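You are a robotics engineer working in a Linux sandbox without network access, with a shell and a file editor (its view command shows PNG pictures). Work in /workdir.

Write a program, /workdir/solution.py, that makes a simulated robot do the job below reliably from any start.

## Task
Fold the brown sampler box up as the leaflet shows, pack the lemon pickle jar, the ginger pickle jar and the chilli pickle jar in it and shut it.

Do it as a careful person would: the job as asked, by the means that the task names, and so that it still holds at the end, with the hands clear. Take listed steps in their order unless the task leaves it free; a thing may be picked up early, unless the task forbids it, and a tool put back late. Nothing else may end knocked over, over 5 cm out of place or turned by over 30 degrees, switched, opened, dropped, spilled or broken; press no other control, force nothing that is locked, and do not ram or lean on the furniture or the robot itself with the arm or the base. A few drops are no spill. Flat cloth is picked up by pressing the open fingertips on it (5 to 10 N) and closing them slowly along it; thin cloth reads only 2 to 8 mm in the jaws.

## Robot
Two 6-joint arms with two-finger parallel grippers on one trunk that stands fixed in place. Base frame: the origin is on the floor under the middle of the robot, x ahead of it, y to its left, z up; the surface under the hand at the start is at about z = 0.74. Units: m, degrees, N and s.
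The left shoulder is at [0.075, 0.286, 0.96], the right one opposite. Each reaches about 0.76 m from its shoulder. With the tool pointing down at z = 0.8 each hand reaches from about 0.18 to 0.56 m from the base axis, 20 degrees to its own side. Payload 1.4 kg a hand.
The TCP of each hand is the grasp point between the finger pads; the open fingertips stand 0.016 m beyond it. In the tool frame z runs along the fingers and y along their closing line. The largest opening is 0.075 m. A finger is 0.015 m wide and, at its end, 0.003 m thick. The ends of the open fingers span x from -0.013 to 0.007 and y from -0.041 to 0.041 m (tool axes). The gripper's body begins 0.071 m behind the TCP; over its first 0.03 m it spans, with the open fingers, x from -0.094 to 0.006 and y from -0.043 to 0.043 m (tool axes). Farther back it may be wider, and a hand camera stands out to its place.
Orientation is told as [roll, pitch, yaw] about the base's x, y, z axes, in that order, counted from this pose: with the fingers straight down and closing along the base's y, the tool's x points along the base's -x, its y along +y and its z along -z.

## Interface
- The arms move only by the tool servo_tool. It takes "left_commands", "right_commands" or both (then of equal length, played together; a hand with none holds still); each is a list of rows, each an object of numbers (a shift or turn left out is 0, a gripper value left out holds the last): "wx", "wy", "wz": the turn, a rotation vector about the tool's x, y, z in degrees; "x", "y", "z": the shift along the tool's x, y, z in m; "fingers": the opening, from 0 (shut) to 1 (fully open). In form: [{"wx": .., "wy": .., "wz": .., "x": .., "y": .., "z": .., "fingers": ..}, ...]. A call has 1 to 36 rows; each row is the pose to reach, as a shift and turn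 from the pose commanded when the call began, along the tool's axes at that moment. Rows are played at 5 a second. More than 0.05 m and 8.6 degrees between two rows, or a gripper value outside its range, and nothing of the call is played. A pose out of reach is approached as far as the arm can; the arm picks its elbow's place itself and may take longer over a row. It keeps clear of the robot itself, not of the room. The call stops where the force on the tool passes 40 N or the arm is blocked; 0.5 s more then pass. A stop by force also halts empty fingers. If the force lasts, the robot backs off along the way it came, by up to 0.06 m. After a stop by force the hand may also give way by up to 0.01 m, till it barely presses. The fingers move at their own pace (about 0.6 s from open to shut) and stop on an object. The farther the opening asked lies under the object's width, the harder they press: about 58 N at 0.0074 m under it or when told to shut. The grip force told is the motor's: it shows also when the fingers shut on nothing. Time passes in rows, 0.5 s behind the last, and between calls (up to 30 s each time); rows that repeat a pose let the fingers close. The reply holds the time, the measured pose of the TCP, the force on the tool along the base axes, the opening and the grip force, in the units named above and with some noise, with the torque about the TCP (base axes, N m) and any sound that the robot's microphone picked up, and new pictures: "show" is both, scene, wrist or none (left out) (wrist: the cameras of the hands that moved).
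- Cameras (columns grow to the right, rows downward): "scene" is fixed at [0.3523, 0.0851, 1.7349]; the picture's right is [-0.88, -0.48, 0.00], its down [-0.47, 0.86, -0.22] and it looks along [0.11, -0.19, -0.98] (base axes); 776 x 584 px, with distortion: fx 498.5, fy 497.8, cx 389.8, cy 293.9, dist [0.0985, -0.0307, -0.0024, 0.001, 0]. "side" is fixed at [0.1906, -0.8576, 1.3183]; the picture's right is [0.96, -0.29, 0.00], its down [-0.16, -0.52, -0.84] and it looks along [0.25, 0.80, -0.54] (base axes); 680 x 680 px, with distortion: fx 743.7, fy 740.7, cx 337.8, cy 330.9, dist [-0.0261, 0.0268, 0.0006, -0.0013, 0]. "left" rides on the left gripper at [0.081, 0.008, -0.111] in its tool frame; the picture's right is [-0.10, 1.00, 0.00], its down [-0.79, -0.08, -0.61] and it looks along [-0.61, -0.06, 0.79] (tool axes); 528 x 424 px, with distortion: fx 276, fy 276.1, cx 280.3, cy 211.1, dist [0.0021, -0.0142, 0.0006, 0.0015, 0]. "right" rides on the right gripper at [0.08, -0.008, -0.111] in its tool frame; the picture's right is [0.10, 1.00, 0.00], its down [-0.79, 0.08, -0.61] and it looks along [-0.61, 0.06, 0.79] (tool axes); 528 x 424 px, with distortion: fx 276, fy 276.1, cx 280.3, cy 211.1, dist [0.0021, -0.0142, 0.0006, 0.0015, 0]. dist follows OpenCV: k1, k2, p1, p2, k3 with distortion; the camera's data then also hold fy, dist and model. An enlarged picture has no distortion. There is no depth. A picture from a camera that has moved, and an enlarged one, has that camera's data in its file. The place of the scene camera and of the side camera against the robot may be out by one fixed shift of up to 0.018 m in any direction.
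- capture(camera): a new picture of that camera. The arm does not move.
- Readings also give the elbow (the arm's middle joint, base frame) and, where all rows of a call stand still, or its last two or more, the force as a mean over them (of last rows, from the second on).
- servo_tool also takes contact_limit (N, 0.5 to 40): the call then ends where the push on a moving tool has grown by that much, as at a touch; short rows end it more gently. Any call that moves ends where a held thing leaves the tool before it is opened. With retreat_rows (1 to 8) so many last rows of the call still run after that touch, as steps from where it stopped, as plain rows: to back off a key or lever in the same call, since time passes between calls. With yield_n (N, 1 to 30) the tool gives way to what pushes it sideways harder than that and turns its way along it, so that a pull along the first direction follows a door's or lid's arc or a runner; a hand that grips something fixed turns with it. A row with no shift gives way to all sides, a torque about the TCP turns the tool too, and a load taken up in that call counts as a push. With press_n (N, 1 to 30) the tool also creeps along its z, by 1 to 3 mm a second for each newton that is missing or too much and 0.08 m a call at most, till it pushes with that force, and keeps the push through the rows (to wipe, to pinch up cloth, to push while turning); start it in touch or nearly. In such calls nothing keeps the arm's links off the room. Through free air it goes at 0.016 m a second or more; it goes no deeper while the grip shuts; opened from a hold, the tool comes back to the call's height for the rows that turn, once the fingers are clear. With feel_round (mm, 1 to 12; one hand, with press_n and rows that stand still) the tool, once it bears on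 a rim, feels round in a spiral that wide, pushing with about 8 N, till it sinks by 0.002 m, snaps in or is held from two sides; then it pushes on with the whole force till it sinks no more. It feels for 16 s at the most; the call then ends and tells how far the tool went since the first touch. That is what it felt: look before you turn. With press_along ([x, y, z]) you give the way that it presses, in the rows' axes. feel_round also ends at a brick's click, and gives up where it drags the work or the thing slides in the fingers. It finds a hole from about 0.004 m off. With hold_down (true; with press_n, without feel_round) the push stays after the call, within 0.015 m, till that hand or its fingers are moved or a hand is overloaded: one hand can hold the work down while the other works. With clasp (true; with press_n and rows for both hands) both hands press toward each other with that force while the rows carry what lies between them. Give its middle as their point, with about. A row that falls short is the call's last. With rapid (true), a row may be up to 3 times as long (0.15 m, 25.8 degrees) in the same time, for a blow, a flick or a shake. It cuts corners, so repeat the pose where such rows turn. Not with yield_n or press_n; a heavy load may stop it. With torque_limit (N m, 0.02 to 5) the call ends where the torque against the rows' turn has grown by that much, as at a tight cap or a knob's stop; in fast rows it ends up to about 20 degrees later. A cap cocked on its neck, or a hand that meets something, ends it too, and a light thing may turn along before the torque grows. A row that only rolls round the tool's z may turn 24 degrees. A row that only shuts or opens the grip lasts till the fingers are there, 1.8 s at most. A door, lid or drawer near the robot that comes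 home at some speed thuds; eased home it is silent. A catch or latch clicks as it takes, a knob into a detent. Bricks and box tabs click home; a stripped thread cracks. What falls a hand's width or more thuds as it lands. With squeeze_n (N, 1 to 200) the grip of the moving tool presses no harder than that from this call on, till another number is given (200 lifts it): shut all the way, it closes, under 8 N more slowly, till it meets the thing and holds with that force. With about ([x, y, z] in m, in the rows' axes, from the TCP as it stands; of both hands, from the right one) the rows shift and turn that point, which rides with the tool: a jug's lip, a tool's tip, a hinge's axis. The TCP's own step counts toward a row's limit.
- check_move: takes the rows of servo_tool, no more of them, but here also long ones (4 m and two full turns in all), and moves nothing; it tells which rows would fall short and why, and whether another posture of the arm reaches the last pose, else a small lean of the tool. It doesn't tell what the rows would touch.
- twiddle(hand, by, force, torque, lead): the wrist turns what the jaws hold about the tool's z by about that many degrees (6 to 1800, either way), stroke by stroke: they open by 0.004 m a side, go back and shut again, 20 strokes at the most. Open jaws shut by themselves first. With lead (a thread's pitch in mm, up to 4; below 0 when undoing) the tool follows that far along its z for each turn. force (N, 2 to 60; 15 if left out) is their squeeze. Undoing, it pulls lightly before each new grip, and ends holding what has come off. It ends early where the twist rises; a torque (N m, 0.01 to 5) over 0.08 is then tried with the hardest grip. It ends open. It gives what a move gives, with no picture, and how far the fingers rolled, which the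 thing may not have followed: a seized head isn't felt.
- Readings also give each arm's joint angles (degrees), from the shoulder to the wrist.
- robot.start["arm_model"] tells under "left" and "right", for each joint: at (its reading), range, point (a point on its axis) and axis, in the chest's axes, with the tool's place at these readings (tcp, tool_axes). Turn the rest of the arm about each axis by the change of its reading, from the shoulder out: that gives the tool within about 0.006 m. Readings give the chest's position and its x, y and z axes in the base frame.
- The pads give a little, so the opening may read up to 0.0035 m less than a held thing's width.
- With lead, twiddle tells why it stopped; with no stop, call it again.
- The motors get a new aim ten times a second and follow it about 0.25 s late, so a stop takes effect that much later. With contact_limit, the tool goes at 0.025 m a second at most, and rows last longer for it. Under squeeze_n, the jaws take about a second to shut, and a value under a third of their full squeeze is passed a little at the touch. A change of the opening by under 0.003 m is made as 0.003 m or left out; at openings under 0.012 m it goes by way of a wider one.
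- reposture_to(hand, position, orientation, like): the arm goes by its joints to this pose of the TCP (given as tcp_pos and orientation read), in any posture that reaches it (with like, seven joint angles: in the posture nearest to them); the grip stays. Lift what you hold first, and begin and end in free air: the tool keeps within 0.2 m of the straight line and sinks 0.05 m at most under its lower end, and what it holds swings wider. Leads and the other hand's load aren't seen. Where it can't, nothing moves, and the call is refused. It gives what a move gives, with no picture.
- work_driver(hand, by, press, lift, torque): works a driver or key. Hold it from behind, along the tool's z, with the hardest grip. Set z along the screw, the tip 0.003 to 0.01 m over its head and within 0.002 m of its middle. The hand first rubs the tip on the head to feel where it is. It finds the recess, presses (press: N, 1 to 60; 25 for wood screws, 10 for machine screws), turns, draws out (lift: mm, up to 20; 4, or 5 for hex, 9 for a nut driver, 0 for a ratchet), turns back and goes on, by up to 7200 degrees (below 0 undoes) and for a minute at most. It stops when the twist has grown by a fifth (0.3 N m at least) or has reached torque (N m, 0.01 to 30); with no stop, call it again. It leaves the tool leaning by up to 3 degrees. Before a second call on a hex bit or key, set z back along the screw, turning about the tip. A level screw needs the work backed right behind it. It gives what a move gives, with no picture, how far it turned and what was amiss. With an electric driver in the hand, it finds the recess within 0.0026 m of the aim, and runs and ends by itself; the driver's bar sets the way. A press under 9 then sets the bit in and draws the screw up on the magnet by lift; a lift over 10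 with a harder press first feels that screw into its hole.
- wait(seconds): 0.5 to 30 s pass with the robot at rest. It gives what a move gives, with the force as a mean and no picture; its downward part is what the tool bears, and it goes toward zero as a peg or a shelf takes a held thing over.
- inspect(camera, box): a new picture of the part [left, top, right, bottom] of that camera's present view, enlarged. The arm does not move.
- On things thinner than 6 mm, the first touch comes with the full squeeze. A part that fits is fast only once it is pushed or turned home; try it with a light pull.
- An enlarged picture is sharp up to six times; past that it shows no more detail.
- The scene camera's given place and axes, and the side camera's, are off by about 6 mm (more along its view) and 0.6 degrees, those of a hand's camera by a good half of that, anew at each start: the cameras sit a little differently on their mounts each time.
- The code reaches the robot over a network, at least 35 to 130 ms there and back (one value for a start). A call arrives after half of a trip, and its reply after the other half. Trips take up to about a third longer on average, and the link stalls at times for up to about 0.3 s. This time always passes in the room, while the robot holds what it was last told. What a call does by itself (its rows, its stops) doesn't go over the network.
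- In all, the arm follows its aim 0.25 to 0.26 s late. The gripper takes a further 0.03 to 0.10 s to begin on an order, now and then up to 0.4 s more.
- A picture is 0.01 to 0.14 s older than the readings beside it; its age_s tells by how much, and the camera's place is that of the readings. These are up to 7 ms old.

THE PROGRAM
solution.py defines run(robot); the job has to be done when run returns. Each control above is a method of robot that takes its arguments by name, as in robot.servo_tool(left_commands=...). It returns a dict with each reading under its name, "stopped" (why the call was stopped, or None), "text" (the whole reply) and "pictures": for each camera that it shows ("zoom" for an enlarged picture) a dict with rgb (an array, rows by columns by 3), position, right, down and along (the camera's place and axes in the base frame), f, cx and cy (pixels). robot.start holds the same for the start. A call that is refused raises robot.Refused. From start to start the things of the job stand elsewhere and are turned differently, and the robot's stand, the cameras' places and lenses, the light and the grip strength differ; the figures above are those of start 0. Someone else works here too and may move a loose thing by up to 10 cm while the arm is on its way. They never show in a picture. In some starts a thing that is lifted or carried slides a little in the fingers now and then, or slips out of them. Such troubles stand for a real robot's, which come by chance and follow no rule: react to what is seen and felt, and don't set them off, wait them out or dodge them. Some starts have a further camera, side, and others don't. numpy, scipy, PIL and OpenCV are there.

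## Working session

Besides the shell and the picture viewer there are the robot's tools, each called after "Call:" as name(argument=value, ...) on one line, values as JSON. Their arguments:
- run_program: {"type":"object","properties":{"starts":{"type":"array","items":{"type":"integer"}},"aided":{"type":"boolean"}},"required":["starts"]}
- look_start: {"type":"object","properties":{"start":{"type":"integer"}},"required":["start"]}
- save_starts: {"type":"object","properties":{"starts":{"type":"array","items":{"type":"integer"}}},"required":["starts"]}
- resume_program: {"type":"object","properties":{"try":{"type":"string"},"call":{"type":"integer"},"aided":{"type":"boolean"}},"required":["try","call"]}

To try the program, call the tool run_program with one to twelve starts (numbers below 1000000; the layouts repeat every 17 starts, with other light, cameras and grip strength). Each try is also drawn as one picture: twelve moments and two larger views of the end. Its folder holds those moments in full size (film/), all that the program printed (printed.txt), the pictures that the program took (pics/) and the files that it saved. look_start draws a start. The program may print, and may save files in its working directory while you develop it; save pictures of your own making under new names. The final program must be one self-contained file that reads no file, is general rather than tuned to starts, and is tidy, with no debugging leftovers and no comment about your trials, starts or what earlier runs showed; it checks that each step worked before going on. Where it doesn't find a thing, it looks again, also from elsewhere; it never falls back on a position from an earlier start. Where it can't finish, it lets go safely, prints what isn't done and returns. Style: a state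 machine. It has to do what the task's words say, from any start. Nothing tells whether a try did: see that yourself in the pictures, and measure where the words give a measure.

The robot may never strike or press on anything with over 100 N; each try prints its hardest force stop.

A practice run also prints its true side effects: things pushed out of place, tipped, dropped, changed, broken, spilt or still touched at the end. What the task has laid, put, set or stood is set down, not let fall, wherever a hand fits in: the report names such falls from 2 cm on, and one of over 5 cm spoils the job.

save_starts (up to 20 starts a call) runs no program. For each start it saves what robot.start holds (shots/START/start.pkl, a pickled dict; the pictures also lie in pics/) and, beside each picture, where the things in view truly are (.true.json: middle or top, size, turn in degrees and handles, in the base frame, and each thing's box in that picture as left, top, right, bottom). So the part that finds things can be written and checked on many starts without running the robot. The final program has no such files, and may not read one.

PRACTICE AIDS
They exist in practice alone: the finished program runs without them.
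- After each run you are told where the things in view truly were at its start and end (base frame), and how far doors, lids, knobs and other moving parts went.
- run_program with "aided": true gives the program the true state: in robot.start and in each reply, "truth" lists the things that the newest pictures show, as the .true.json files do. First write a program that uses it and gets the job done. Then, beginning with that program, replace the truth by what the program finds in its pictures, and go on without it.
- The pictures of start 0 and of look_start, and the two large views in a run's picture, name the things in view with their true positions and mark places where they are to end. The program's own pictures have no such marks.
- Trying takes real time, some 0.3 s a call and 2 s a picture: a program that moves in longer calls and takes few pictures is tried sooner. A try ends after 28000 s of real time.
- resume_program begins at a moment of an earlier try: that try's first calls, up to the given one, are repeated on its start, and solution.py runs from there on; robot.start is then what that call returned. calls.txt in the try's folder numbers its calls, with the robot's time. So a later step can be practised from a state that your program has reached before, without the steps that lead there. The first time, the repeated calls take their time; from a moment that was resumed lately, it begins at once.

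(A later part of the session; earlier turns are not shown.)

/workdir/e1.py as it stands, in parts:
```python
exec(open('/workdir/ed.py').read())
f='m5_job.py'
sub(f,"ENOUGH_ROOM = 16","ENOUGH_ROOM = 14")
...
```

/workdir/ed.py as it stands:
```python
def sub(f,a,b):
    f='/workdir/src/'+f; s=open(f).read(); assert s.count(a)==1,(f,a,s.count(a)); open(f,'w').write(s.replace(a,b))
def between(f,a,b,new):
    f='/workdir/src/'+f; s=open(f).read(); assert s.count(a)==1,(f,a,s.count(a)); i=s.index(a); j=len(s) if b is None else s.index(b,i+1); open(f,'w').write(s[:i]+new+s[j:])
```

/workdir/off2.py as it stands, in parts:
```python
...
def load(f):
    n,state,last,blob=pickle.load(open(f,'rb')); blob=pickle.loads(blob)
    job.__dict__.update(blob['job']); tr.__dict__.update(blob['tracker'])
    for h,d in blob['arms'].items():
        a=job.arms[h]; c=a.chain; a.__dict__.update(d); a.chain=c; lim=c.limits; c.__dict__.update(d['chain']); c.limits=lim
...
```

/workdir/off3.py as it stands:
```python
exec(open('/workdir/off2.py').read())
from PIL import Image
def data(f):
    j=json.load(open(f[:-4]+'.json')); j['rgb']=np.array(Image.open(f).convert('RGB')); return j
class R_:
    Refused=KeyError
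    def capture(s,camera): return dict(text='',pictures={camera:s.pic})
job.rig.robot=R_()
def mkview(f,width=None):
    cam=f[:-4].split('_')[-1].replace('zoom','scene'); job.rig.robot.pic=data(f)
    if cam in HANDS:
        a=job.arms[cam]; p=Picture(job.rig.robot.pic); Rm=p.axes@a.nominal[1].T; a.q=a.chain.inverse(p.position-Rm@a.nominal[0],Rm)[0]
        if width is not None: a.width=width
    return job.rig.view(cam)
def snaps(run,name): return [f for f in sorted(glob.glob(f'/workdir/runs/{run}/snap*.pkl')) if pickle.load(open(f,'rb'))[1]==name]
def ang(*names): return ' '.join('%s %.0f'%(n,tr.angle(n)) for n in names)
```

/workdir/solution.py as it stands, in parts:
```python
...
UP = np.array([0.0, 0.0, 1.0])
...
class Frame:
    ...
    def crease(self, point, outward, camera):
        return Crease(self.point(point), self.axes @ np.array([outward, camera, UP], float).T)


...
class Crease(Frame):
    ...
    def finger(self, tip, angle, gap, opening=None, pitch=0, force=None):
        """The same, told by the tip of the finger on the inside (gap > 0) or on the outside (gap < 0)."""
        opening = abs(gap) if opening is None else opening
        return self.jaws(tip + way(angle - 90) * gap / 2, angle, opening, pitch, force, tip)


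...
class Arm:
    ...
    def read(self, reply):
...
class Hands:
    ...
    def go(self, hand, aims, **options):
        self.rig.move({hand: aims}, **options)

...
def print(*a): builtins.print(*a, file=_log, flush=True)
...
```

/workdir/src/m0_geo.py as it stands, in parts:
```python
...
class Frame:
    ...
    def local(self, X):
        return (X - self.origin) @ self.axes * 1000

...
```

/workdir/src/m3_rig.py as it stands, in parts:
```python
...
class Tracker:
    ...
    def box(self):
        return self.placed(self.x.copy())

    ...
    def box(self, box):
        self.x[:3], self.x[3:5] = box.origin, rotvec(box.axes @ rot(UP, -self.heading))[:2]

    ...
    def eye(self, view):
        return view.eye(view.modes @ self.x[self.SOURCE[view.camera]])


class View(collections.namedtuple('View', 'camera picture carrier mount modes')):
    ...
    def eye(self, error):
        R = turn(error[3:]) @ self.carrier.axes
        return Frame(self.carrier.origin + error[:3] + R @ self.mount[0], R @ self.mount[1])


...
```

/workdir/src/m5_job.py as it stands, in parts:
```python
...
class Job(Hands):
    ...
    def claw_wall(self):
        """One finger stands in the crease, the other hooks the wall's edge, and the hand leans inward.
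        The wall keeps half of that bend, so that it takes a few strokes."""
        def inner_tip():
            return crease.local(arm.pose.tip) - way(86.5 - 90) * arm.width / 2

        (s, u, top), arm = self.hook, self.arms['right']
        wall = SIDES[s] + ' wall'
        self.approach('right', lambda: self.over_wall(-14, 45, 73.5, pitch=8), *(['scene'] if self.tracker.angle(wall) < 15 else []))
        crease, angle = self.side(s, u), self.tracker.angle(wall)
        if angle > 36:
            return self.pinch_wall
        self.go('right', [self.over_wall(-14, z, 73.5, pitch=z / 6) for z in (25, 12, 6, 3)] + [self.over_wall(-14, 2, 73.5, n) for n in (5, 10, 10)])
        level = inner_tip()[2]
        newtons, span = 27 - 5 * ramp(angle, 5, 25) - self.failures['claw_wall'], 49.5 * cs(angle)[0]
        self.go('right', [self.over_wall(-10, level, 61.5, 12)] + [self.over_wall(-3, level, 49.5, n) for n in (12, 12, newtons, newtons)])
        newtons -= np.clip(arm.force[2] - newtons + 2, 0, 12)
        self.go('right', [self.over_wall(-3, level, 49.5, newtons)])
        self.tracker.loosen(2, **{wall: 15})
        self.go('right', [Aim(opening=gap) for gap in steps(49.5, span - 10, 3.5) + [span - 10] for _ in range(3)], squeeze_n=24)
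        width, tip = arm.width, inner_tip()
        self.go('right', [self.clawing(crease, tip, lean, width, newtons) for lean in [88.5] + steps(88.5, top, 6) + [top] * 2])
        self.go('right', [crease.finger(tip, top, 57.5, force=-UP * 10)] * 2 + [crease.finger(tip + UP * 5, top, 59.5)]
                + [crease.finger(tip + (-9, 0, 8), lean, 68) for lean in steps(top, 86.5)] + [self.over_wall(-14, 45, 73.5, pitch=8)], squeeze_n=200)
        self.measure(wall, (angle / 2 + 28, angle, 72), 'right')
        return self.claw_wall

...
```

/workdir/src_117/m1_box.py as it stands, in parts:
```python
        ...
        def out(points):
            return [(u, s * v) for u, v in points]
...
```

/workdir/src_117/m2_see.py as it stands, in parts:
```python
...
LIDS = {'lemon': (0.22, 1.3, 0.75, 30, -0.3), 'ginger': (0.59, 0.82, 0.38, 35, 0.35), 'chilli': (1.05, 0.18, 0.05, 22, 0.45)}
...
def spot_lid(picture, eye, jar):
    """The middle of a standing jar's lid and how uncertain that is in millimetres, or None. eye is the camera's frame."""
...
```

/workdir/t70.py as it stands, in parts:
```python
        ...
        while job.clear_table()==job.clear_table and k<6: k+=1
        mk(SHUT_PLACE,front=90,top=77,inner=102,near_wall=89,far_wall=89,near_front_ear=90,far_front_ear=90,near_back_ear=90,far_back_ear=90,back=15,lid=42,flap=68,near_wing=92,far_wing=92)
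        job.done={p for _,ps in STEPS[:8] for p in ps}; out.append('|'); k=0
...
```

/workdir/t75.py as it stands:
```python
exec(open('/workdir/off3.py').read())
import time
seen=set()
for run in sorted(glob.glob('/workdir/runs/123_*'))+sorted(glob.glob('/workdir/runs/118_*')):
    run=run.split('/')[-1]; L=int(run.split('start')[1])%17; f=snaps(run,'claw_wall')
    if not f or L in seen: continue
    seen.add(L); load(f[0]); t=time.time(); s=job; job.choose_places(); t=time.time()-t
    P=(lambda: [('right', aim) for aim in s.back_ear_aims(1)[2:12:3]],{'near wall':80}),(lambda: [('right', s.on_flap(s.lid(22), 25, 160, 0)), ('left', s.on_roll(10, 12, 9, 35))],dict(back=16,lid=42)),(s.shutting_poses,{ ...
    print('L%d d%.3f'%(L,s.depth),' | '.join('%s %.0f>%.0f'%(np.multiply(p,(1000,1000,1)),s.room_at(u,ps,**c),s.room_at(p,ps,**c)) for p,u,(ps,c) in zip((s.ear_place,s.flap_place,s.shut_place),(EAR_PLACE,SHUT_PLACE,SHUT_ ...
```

```bash
cd /workdir && (python3 t75.py > v/t75.txt 2>&1 &) ; sed -i 's/mk(SHUT_PLACE,front=90/mk(job.shut_place,front=90/' t70.py && timeout 500 python3 t70.py 1 2 6 7 11 14 15 16; cat v/t75.txt
```

```text
1 d0.71 g>l38[615  45] c>r38[625 -45] l>l38[505 175] | l>l30P g>l38P c>r38P 13s
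2 d0.73 l>l22[579 108] c>l45[619 -32] | l>l22P g>l30P c>r38P 11s
6 d0.71 g>l38[535 145] c>l38[605  35] | g>l30P c>l38P l>r50P 12s
7 d0.72 c>l30[608  78] g>l22[498 168] l>l38[558 128] | g>l22P l>l30P c>l30P 9s
11 d0.85 l>l22[581 111] | l>l22P g>l22P c>l30P 8s
14 d0.77 c>l22[568 118] | c>l22P l>l45P g>r45P 7s
15 d0.71 c>l38[515 165] g>r38[625 -45] l>l38[605  35] | c>l30P l>l38P g>r38P 14s
16 d0.84 l>l22[555 225] | l>l22P g>l22P c>l38P 9s
L1 d0.716 [402. -50.  55.] 16>16 | [402. -28.  75.] 12>18 | [396. -28.  75.] 37>37 0.4s
L2 d0.732 [408. -50.  55.] 11>16 | [402. -28.  75.] 8>15 | [396. -28.  74.] 8>18 1.3s
L9 d0.815 [408. -50.  55.] 13>18 | [402. -28.  75.] 9>15 | [396. -28.  75.] 31>31 0.9s
L11 d0.862 [408. -50.  55.] 11>16 | [408. -28.  75.] 6>18 | [396.  -4.  74.] -23>17 2.4s
L12 d0.772 [402. -50.  55.] 16>16 | [402. -28.  75.] 13>19 | [396. -28.  75.] 38>38 0.3s
L14 d0.767 [402. -50.  55.] 15>15 | [402. -28.  75.] 13>19 | [396. -28.  75.] 22>22 0.3s
L15 d0.716 [408. -50.  55.] 11>16 | [402. -28.  75.] 8>14 | [396. -28.  75.] 31>31 0.8s
L16 d0.848 [438. -50.  55.] -14>16 | [426. -28.  75.] -13>18 | [396. -28.  75.] 15>15 4.4s
L0 d0.777 [402. -50.  55.] 15>15 | [402. -28.  75.] 10>16 | [396. -28.  75.] 35>35 0.2s
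L3 d0.805 [402. -50.  55.] 16>16 | [402. -28.  75.] 13>19 | [396. -28.  75.] 37>37 0.2s
L4 d0.764 [402. -50.  55.] 16>16 | [402. -28.  75.] 13>19 | [396. -28.  75.] 37>37 0.3s
L6 d0.716 [402. -50.  55.] 16>16 | [402. -28.  75.] 13>19 | [390. -28.  74.] 9>16 0.9s
L7 d0.711 [408. -50.  55.] 14>19 | [402. -28.  75.] 8>14 | [396. -28.  75.] 32>32 0.8s
L13 d0.720 [402. -50.  55.] 16>16 | [408. -28.  75.] 6>18 | [396. -28.  75.] 32>32 0.5s
```

```bash
cd /workdir && for r in 218 220; do grep -n -m3 -B2 -A6 "force" runs/123_start$r/log.txt | cut -c1-260; echo; done; grep -n "claw_wall" runs/123_start218/trace.txt | head -20; echo;  grep -n "claw_wall" runs/123_start220/trace.txt | head -24
```

```text
7-== side_walls call 31 t62 cpu13
8-== claw_wall call 31 t62 cpu14
9:   ! claw_wall:1774 stopped in row 1 (right hand): the force on the tool passed its limit at 40 N
10:TROUBLE stopped in row 1 (right hand): the force on the tool passed its limit at 40 N (the readings are from after the stop); the commanded pose is now the measured one [('claw_wall', 1774), ('go', 1175)]
11-  a12-14  err(4 0 -0.3)
12:claw_wall: stopped in row 1 (right hand): the force on the tool passed its limit at 40 N (the readings are from after the stop); the commanded pose is now the measured one
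13-== recover call 41 t73 cpu15
14-  a15 S look_round:2298 0:16.6/0.82 err(1 -1 -0.1)
15-== clear_table call 55 t99 cpu19
16-== side_walls call 56 t99 cpu20
17-== claw_wall call 56 t99 cpu20
18-  a23 R claw_wall:1779 0:7.3/0.80 [Nwa 21] Nwa=22-0 box(377 -139 30 t0)

9-== side_walls call 31 t64 cpu14
10-== claw_wall call 31 t64 cpu15
11:   ! claw_wall:1777 stopped in row 2 (right hand): the force on the tool passed its limit at 40 N
12:TROUBLE stopped in row 2 (right hand): the force on the tool passed its limit at 40 N (the readings are from after the stop); the commanded pose is now the measured one [('claw_wall', 1777), ('go', 1175)]
13-  a12-14  Fwa=26-26 box(336 -47 52 t0) err(6 13 -0.2)
14:claw_wall: stopped in row 2 (right hand): the force on the tool passed its limit at 40 N (the readings are from after the stop); the commanded pose is now the measured one
15-== recover call 43 t84 cpu17
16-  a15 S look_round:2298 0:17.7/0.81 box(340 -49 45 t0) err(4 3 0.0)
17-  a16 LS look_round:2304 0:21.1/0.81 Fwa=26-1
18-== clear_table call 57 t111 cpu20
19-== side_walls call 58 t111 cpu21
20-== claw_wall call 58 t111 cpu22

20:35 claw_wall:1767 r tip[   1. -106.    3.] F[ 3.  1. 14.] |14| w74.9 g0
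21:36 claw_wall:1770 r tip[   2. -106.    1.] F[-0. -1. 23.] |23| w50.8 g5
22:37 claw_wall:1772 r tip[   2. -106.    1.] F[-0. -1. 22.] |22| w50.8 g5
23:38 claw_wall:1774 r tip[   1. -106.    4.] F[-1. -0.  2.] |2| w45.9 g0
33:60 claw_wall:1767 r tip[ 50. 106.   2.] F[ 2. -2. 13.] |13| w74.6 g0
34:61 claw_wall:1770 r tip[ 52. 106.   0.] F[ 2.  4. 24.] |24| w50.2 g5
35:62 claw_wall:1772 r tip[ 52. 106.   0.] F[ 2.  2. 22.] |22| w50.2 g5
36:63 claw_wall:1774 r tip[ 52. 107.   1.] F[-2.  2. 23.] |23| w45.9 g21
37:64 claw_wall:1776 r tip[51. 99. 18.] F[-2. -4. 22.] |22| w45.2 g21
38:65 claw_wall:1777 r tip[ 49. 104.  43.] F[ 4.  1. -1.] |4| w73.3 g0
40:69 claw_wall:1767 r tip[ 50. 105.   2.] F[-5. -1. 11.] |12| w72.9 g0
41:70 claw_wall:1770 r tip[ 51. 105.   0.] F[ 1. -0. 20.] |20| w50.2 g3
42:71 claw_wall:1772 r tip[ 51. 105.   0.] F[ 2.  1. 21.] |21| w50.2 g4
43:72 claw_wall:1774 r tip[ 52. 106.   0.] F[ 0.  2. 20.] |20| w42.2 g21
44:73 claw_wall:1776 r tip[51. 98. 17.] F[-5. -3. 21.] |22| w40.3 g21
45:74 claw_wall:1777 r tip[ 50. 105.  44.] F[ 3.  1. -1.] |3| w72.9 g0
47:78 claw_wall:1767 r tip[ 50. 106.   2.] F[-1. -2. 12.] |12| w72.9 g0
48:79 claw_wall:1770 r tip[ 51. 104.   1.] F[ 3.  0. 17.] |17| w50.2 g2
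49:80 claw_wall:1772 r tip[ 51. 104.   1.] F[ 3.  1. 16.] |16| w50.2 g2
50:81 claw_wall:1774 r tip[ 51. 100.   0.] F[ 2.  1. 17.] |17| w31.4 g5

20:35 claw_wall:1767 r tip[  -1. -103.    1.] F[ 3. -1.  8.] |8| w75.0 g0
21:36 claw_wall:1770 r tip[  -1. -102.   -2.] F[ 3. -2. 19.] |19| w50.1 g3
22:37 claw_wall:1772 r tip[  -1. -103.   -2.] F[ 3. -3. 18.] |18| w50.1 g3
23:38 claw_wall:1774 r tip[  -2. -104.   -2.] F[ 1. -3. 19.] |19| w40.8 g8
24:39 claw_wall:1776 r tip[ -3. -94.  19.] F[-1.  9. 30.] |31| w40.2 g24
25:40 claw_wall:1777 r tip[ -5. -99.  27.] F[ 3.  2. -2.] |4| w47.7 g0
35:61 claw_wall:1767 r tip[  -0. -104.    1.] F[-2.  0.  8.] |8| w75.0 g0
36:62 claw_wall:1770 r tip[  -1. -104.   -1.] F[ 4. -1. 15.] |15| w49.2 g1
37:63 claw_wall:1772 r tip[  -1. -104.   -1.] F[ 5. -1. 16.] |17| w49.2 g0
38:64 claw_wall:1774 r tip[  -3. -101.   -1.] F[ 3. -1. 16.] |16| w36.3 g7
39:66 claw_wall:1776 r tip[ -2. -90.  11.] F[ 3.  2. 21.] |21| w27.9 g2
40:67 claw_wall:1777 r tip[  -1. -104.   40.] F[ 5. -0. -2.] |5| w73.5 g0
54:95 claw_wall:1767 r tip[  0. 106.   1.] F[ 3. -0. 10.] |11| w73.8 g0
55:96 claw_wall:1770 r tip[ -2. 107.  -0.] F[ 4.  3. 18.] |19| w50.7 g5
56:97 claw_wall:1772 r tip[ -2. 107.  -0.] F[ 4.  2. 18.] |19| w50.7 g6
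57:98 claw_wall:1774 r tip[ -3. 108.   1.] F[ 4.  3. 17.] |17| w42.6 g12
58:99 claw_wall:1776 r tip[-4. 98. 17.] F[ 1. -5. 25.] |25| w40.5 g24
59:100 claw_wall:1777 r tip[ -0. 105.  44.] F[ 5.  1. -2.] |5| w73.2 g0
61:104 claw_wall:1767 r tip[ -0. 105.   1.] F[-1. -0.  8.] |8| w72.9 g0
62:105 claw_wall:1770 r tip[ -2. 106.  -0.] F[ 5.  1. 17.] |18| w50.7 g4
63:106 claw_wall:1772 r tip[ -2. 106.  -0.] F[ 3.  2. 17.] |18| w50.7 g3
64:107 claw_wall:1774 r tip[ -3. 107.  -0.] F[ 0.  3. 17.] |18| w44.1 g22
65:108 claw_wall:1776 r tip[-4. 98. 16.] F[-0. -4. 20.] |20| w41.1 g20
66:109 claw_wall:1777 r tip[ -2. 104.  45.] F[ 5.  1. -2.] |5| w72.9 g0
```

```bash
cd /workdir && cat > e2.py <<'EOF'
exec(open('/workdir/ed.py').read())
f='m5_job.py'
sub(f,"self.go('right', [crease.finger(tip, top, 57.5, force=-UP * 10)] * 2 + [crease.finger(tip + UP * 5, top, 59.5)]",
"self.go('right', [crease.finger(tip, top, gap, force=-UP * 10) for gap in (width, 57.5, 57.5)] + [crease.finger(tip + UP * 5, top, 59.5)]")
EOF
python3 e2.py && ./mk.sh "WATCH={};RECOVER=True" && python3 -c "import ast;ast.parse(open('solution.py').read())" && cat mk.sh && cat > t78.py <<'EOF'
exec(open('/workdir/off3.py').read())
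import os
# does spot_lid see two jars in the last pictures of finished runs, and in the open box
for run in ('123_start205','123_start213','123_start215','123_start216','123_start218','123_start206','123_start219'):
    for st in ('lower_lid','inspect'):
        f=snaps(run,st)
        if not f: continue
        load(f[0]); n=int(f[0][-7:-4]); out=[]
        pics=sorted(glob.glob(f'/workdir/runs/{run}/pics/*.json'))
        print(run,st,n,len(pics),[os.path.basename(p) for p in pics[-4:]])
    break
EOF
python3 t78.py; sed -n 1,40p off3.py
```

```text
#!/bin/bash
# mk.sh [dev settings] ; "final" builds without the harness
cd /workdir; python3 - "$1" <<'P'
import sys,glob
parts=[open(f).read().strip('\n') for f in sorted(glob.glob('src/m[0-9]*.py'))]
s='\n\n\n'.join(parts[:-1])+'\n\n'+parts[-1]+'\n'
if sys.argv[1]!='final': s+=open('src/dev.py').read()+sys.argv[1]+'\n'
open('solution.py','w').write(s); compile(s,'solution.py','exec')
P
123_start205 lower_lid 340 150 ['423_zoom.json', '426_right.json', '433_left.json', '434_zoom.json']
123_start205 inspect 388 150 ['423_zoom.json', '426_right.json', '433_left.json', '434_zoom.json']
exec(open('/workdir/off2.py').read())
from PIL import Image
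def data(f):
    j=json.load(open(f[:-4]+'.json')); j['rgb']=np.array(Image.open(f).convert('RGB')); return j
class R_:
    Refused=KeyError
    def capture(s,camera): return dict(text='',pictures={camera:s.pic})
job.rig.robot=R_()
def mkview(f,width=None):
    cam=f[:-4].split('_')[-1].replace('zoom','scene'); job.rig.robot.pic=data(f)
    if cam in HANDS:
        a=job.arms[cam]; p=Picture(job.rig.robot.pic); Rm=p.axes@a.nominal[1].T; a.q=a.chain.inverse(p.position-Rm@a.nominal[0],Rm)[0]
        if width is not None: a.width=width
    return job.rig.view(cam)
def snaps(run,name): return [f for f in sorted(glob.glob(f'/workdir/runs/{run}/snap*.pkl')) if pickle.load(open(f,'rb'))[1]==name]
def ang(*names): return ' '.join('%s %.0f'%(n,tr.angle(n)) for n in names)
```

```bash
cd /workdir && cat > t78.py <<'EOF'
exec(open('/workdir/off3.py').read())
import os
for run in ('123_start205','123_start213','123_start215','123_start216','123_start218','123_start206','123_start219'):
    f=snaps(run,'inspect') or snaps(run,'lower_lid'); load(f[-1]); out=[]
    for p in sorted(glob.glob(f'/workdir/runs/{run}/pics/*.png'))[-9:]:
        if 'right' in p: continue
        v=mkview(p); lids=[spot_lid(v.picture, tr.eye(v), jar) for jar in LIDS]
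        out.append(os.path.basename(p)[:5]+':'+''.join(j[0] for j,s in zip(LIDS,lids) if s and np.abs(tr.box.local(s[0])[:2]).max()<85))
    print(run,*out)
EOF
python3 t78.py
```

```text
123_start205 408_l:lgc 417_l: 418_z: 422_l:l 423_z:l 433_l:l 434_z:l
123_start213 344_l:lgc 352_l: 353_z: 357_l:l 358_z:l 368_l:l 369_z:l
123_start215 347_l:lgc 355_l: 356_z: 360_l:l 361_z:l 371_l:l 372_z:l
123_start216 353_l:lgc 361_l: 362_z: 366_l:l 367_z:l 377_l:l 378_z:l
123_start218 389_l:lgc 397_l: 398_z: 402_l:l 403_z:l 413_l:l 414_z:l
123_start206 373_z:lgc 374_l:lgc 386_l:lgc 387_z:lgc 397_l:lgc 398_z:lgc
123_start219 448_z: 450_z: 451_l: 465_l:lgc 466_z:lgc 468_z:lgc 469_l:lgc
```

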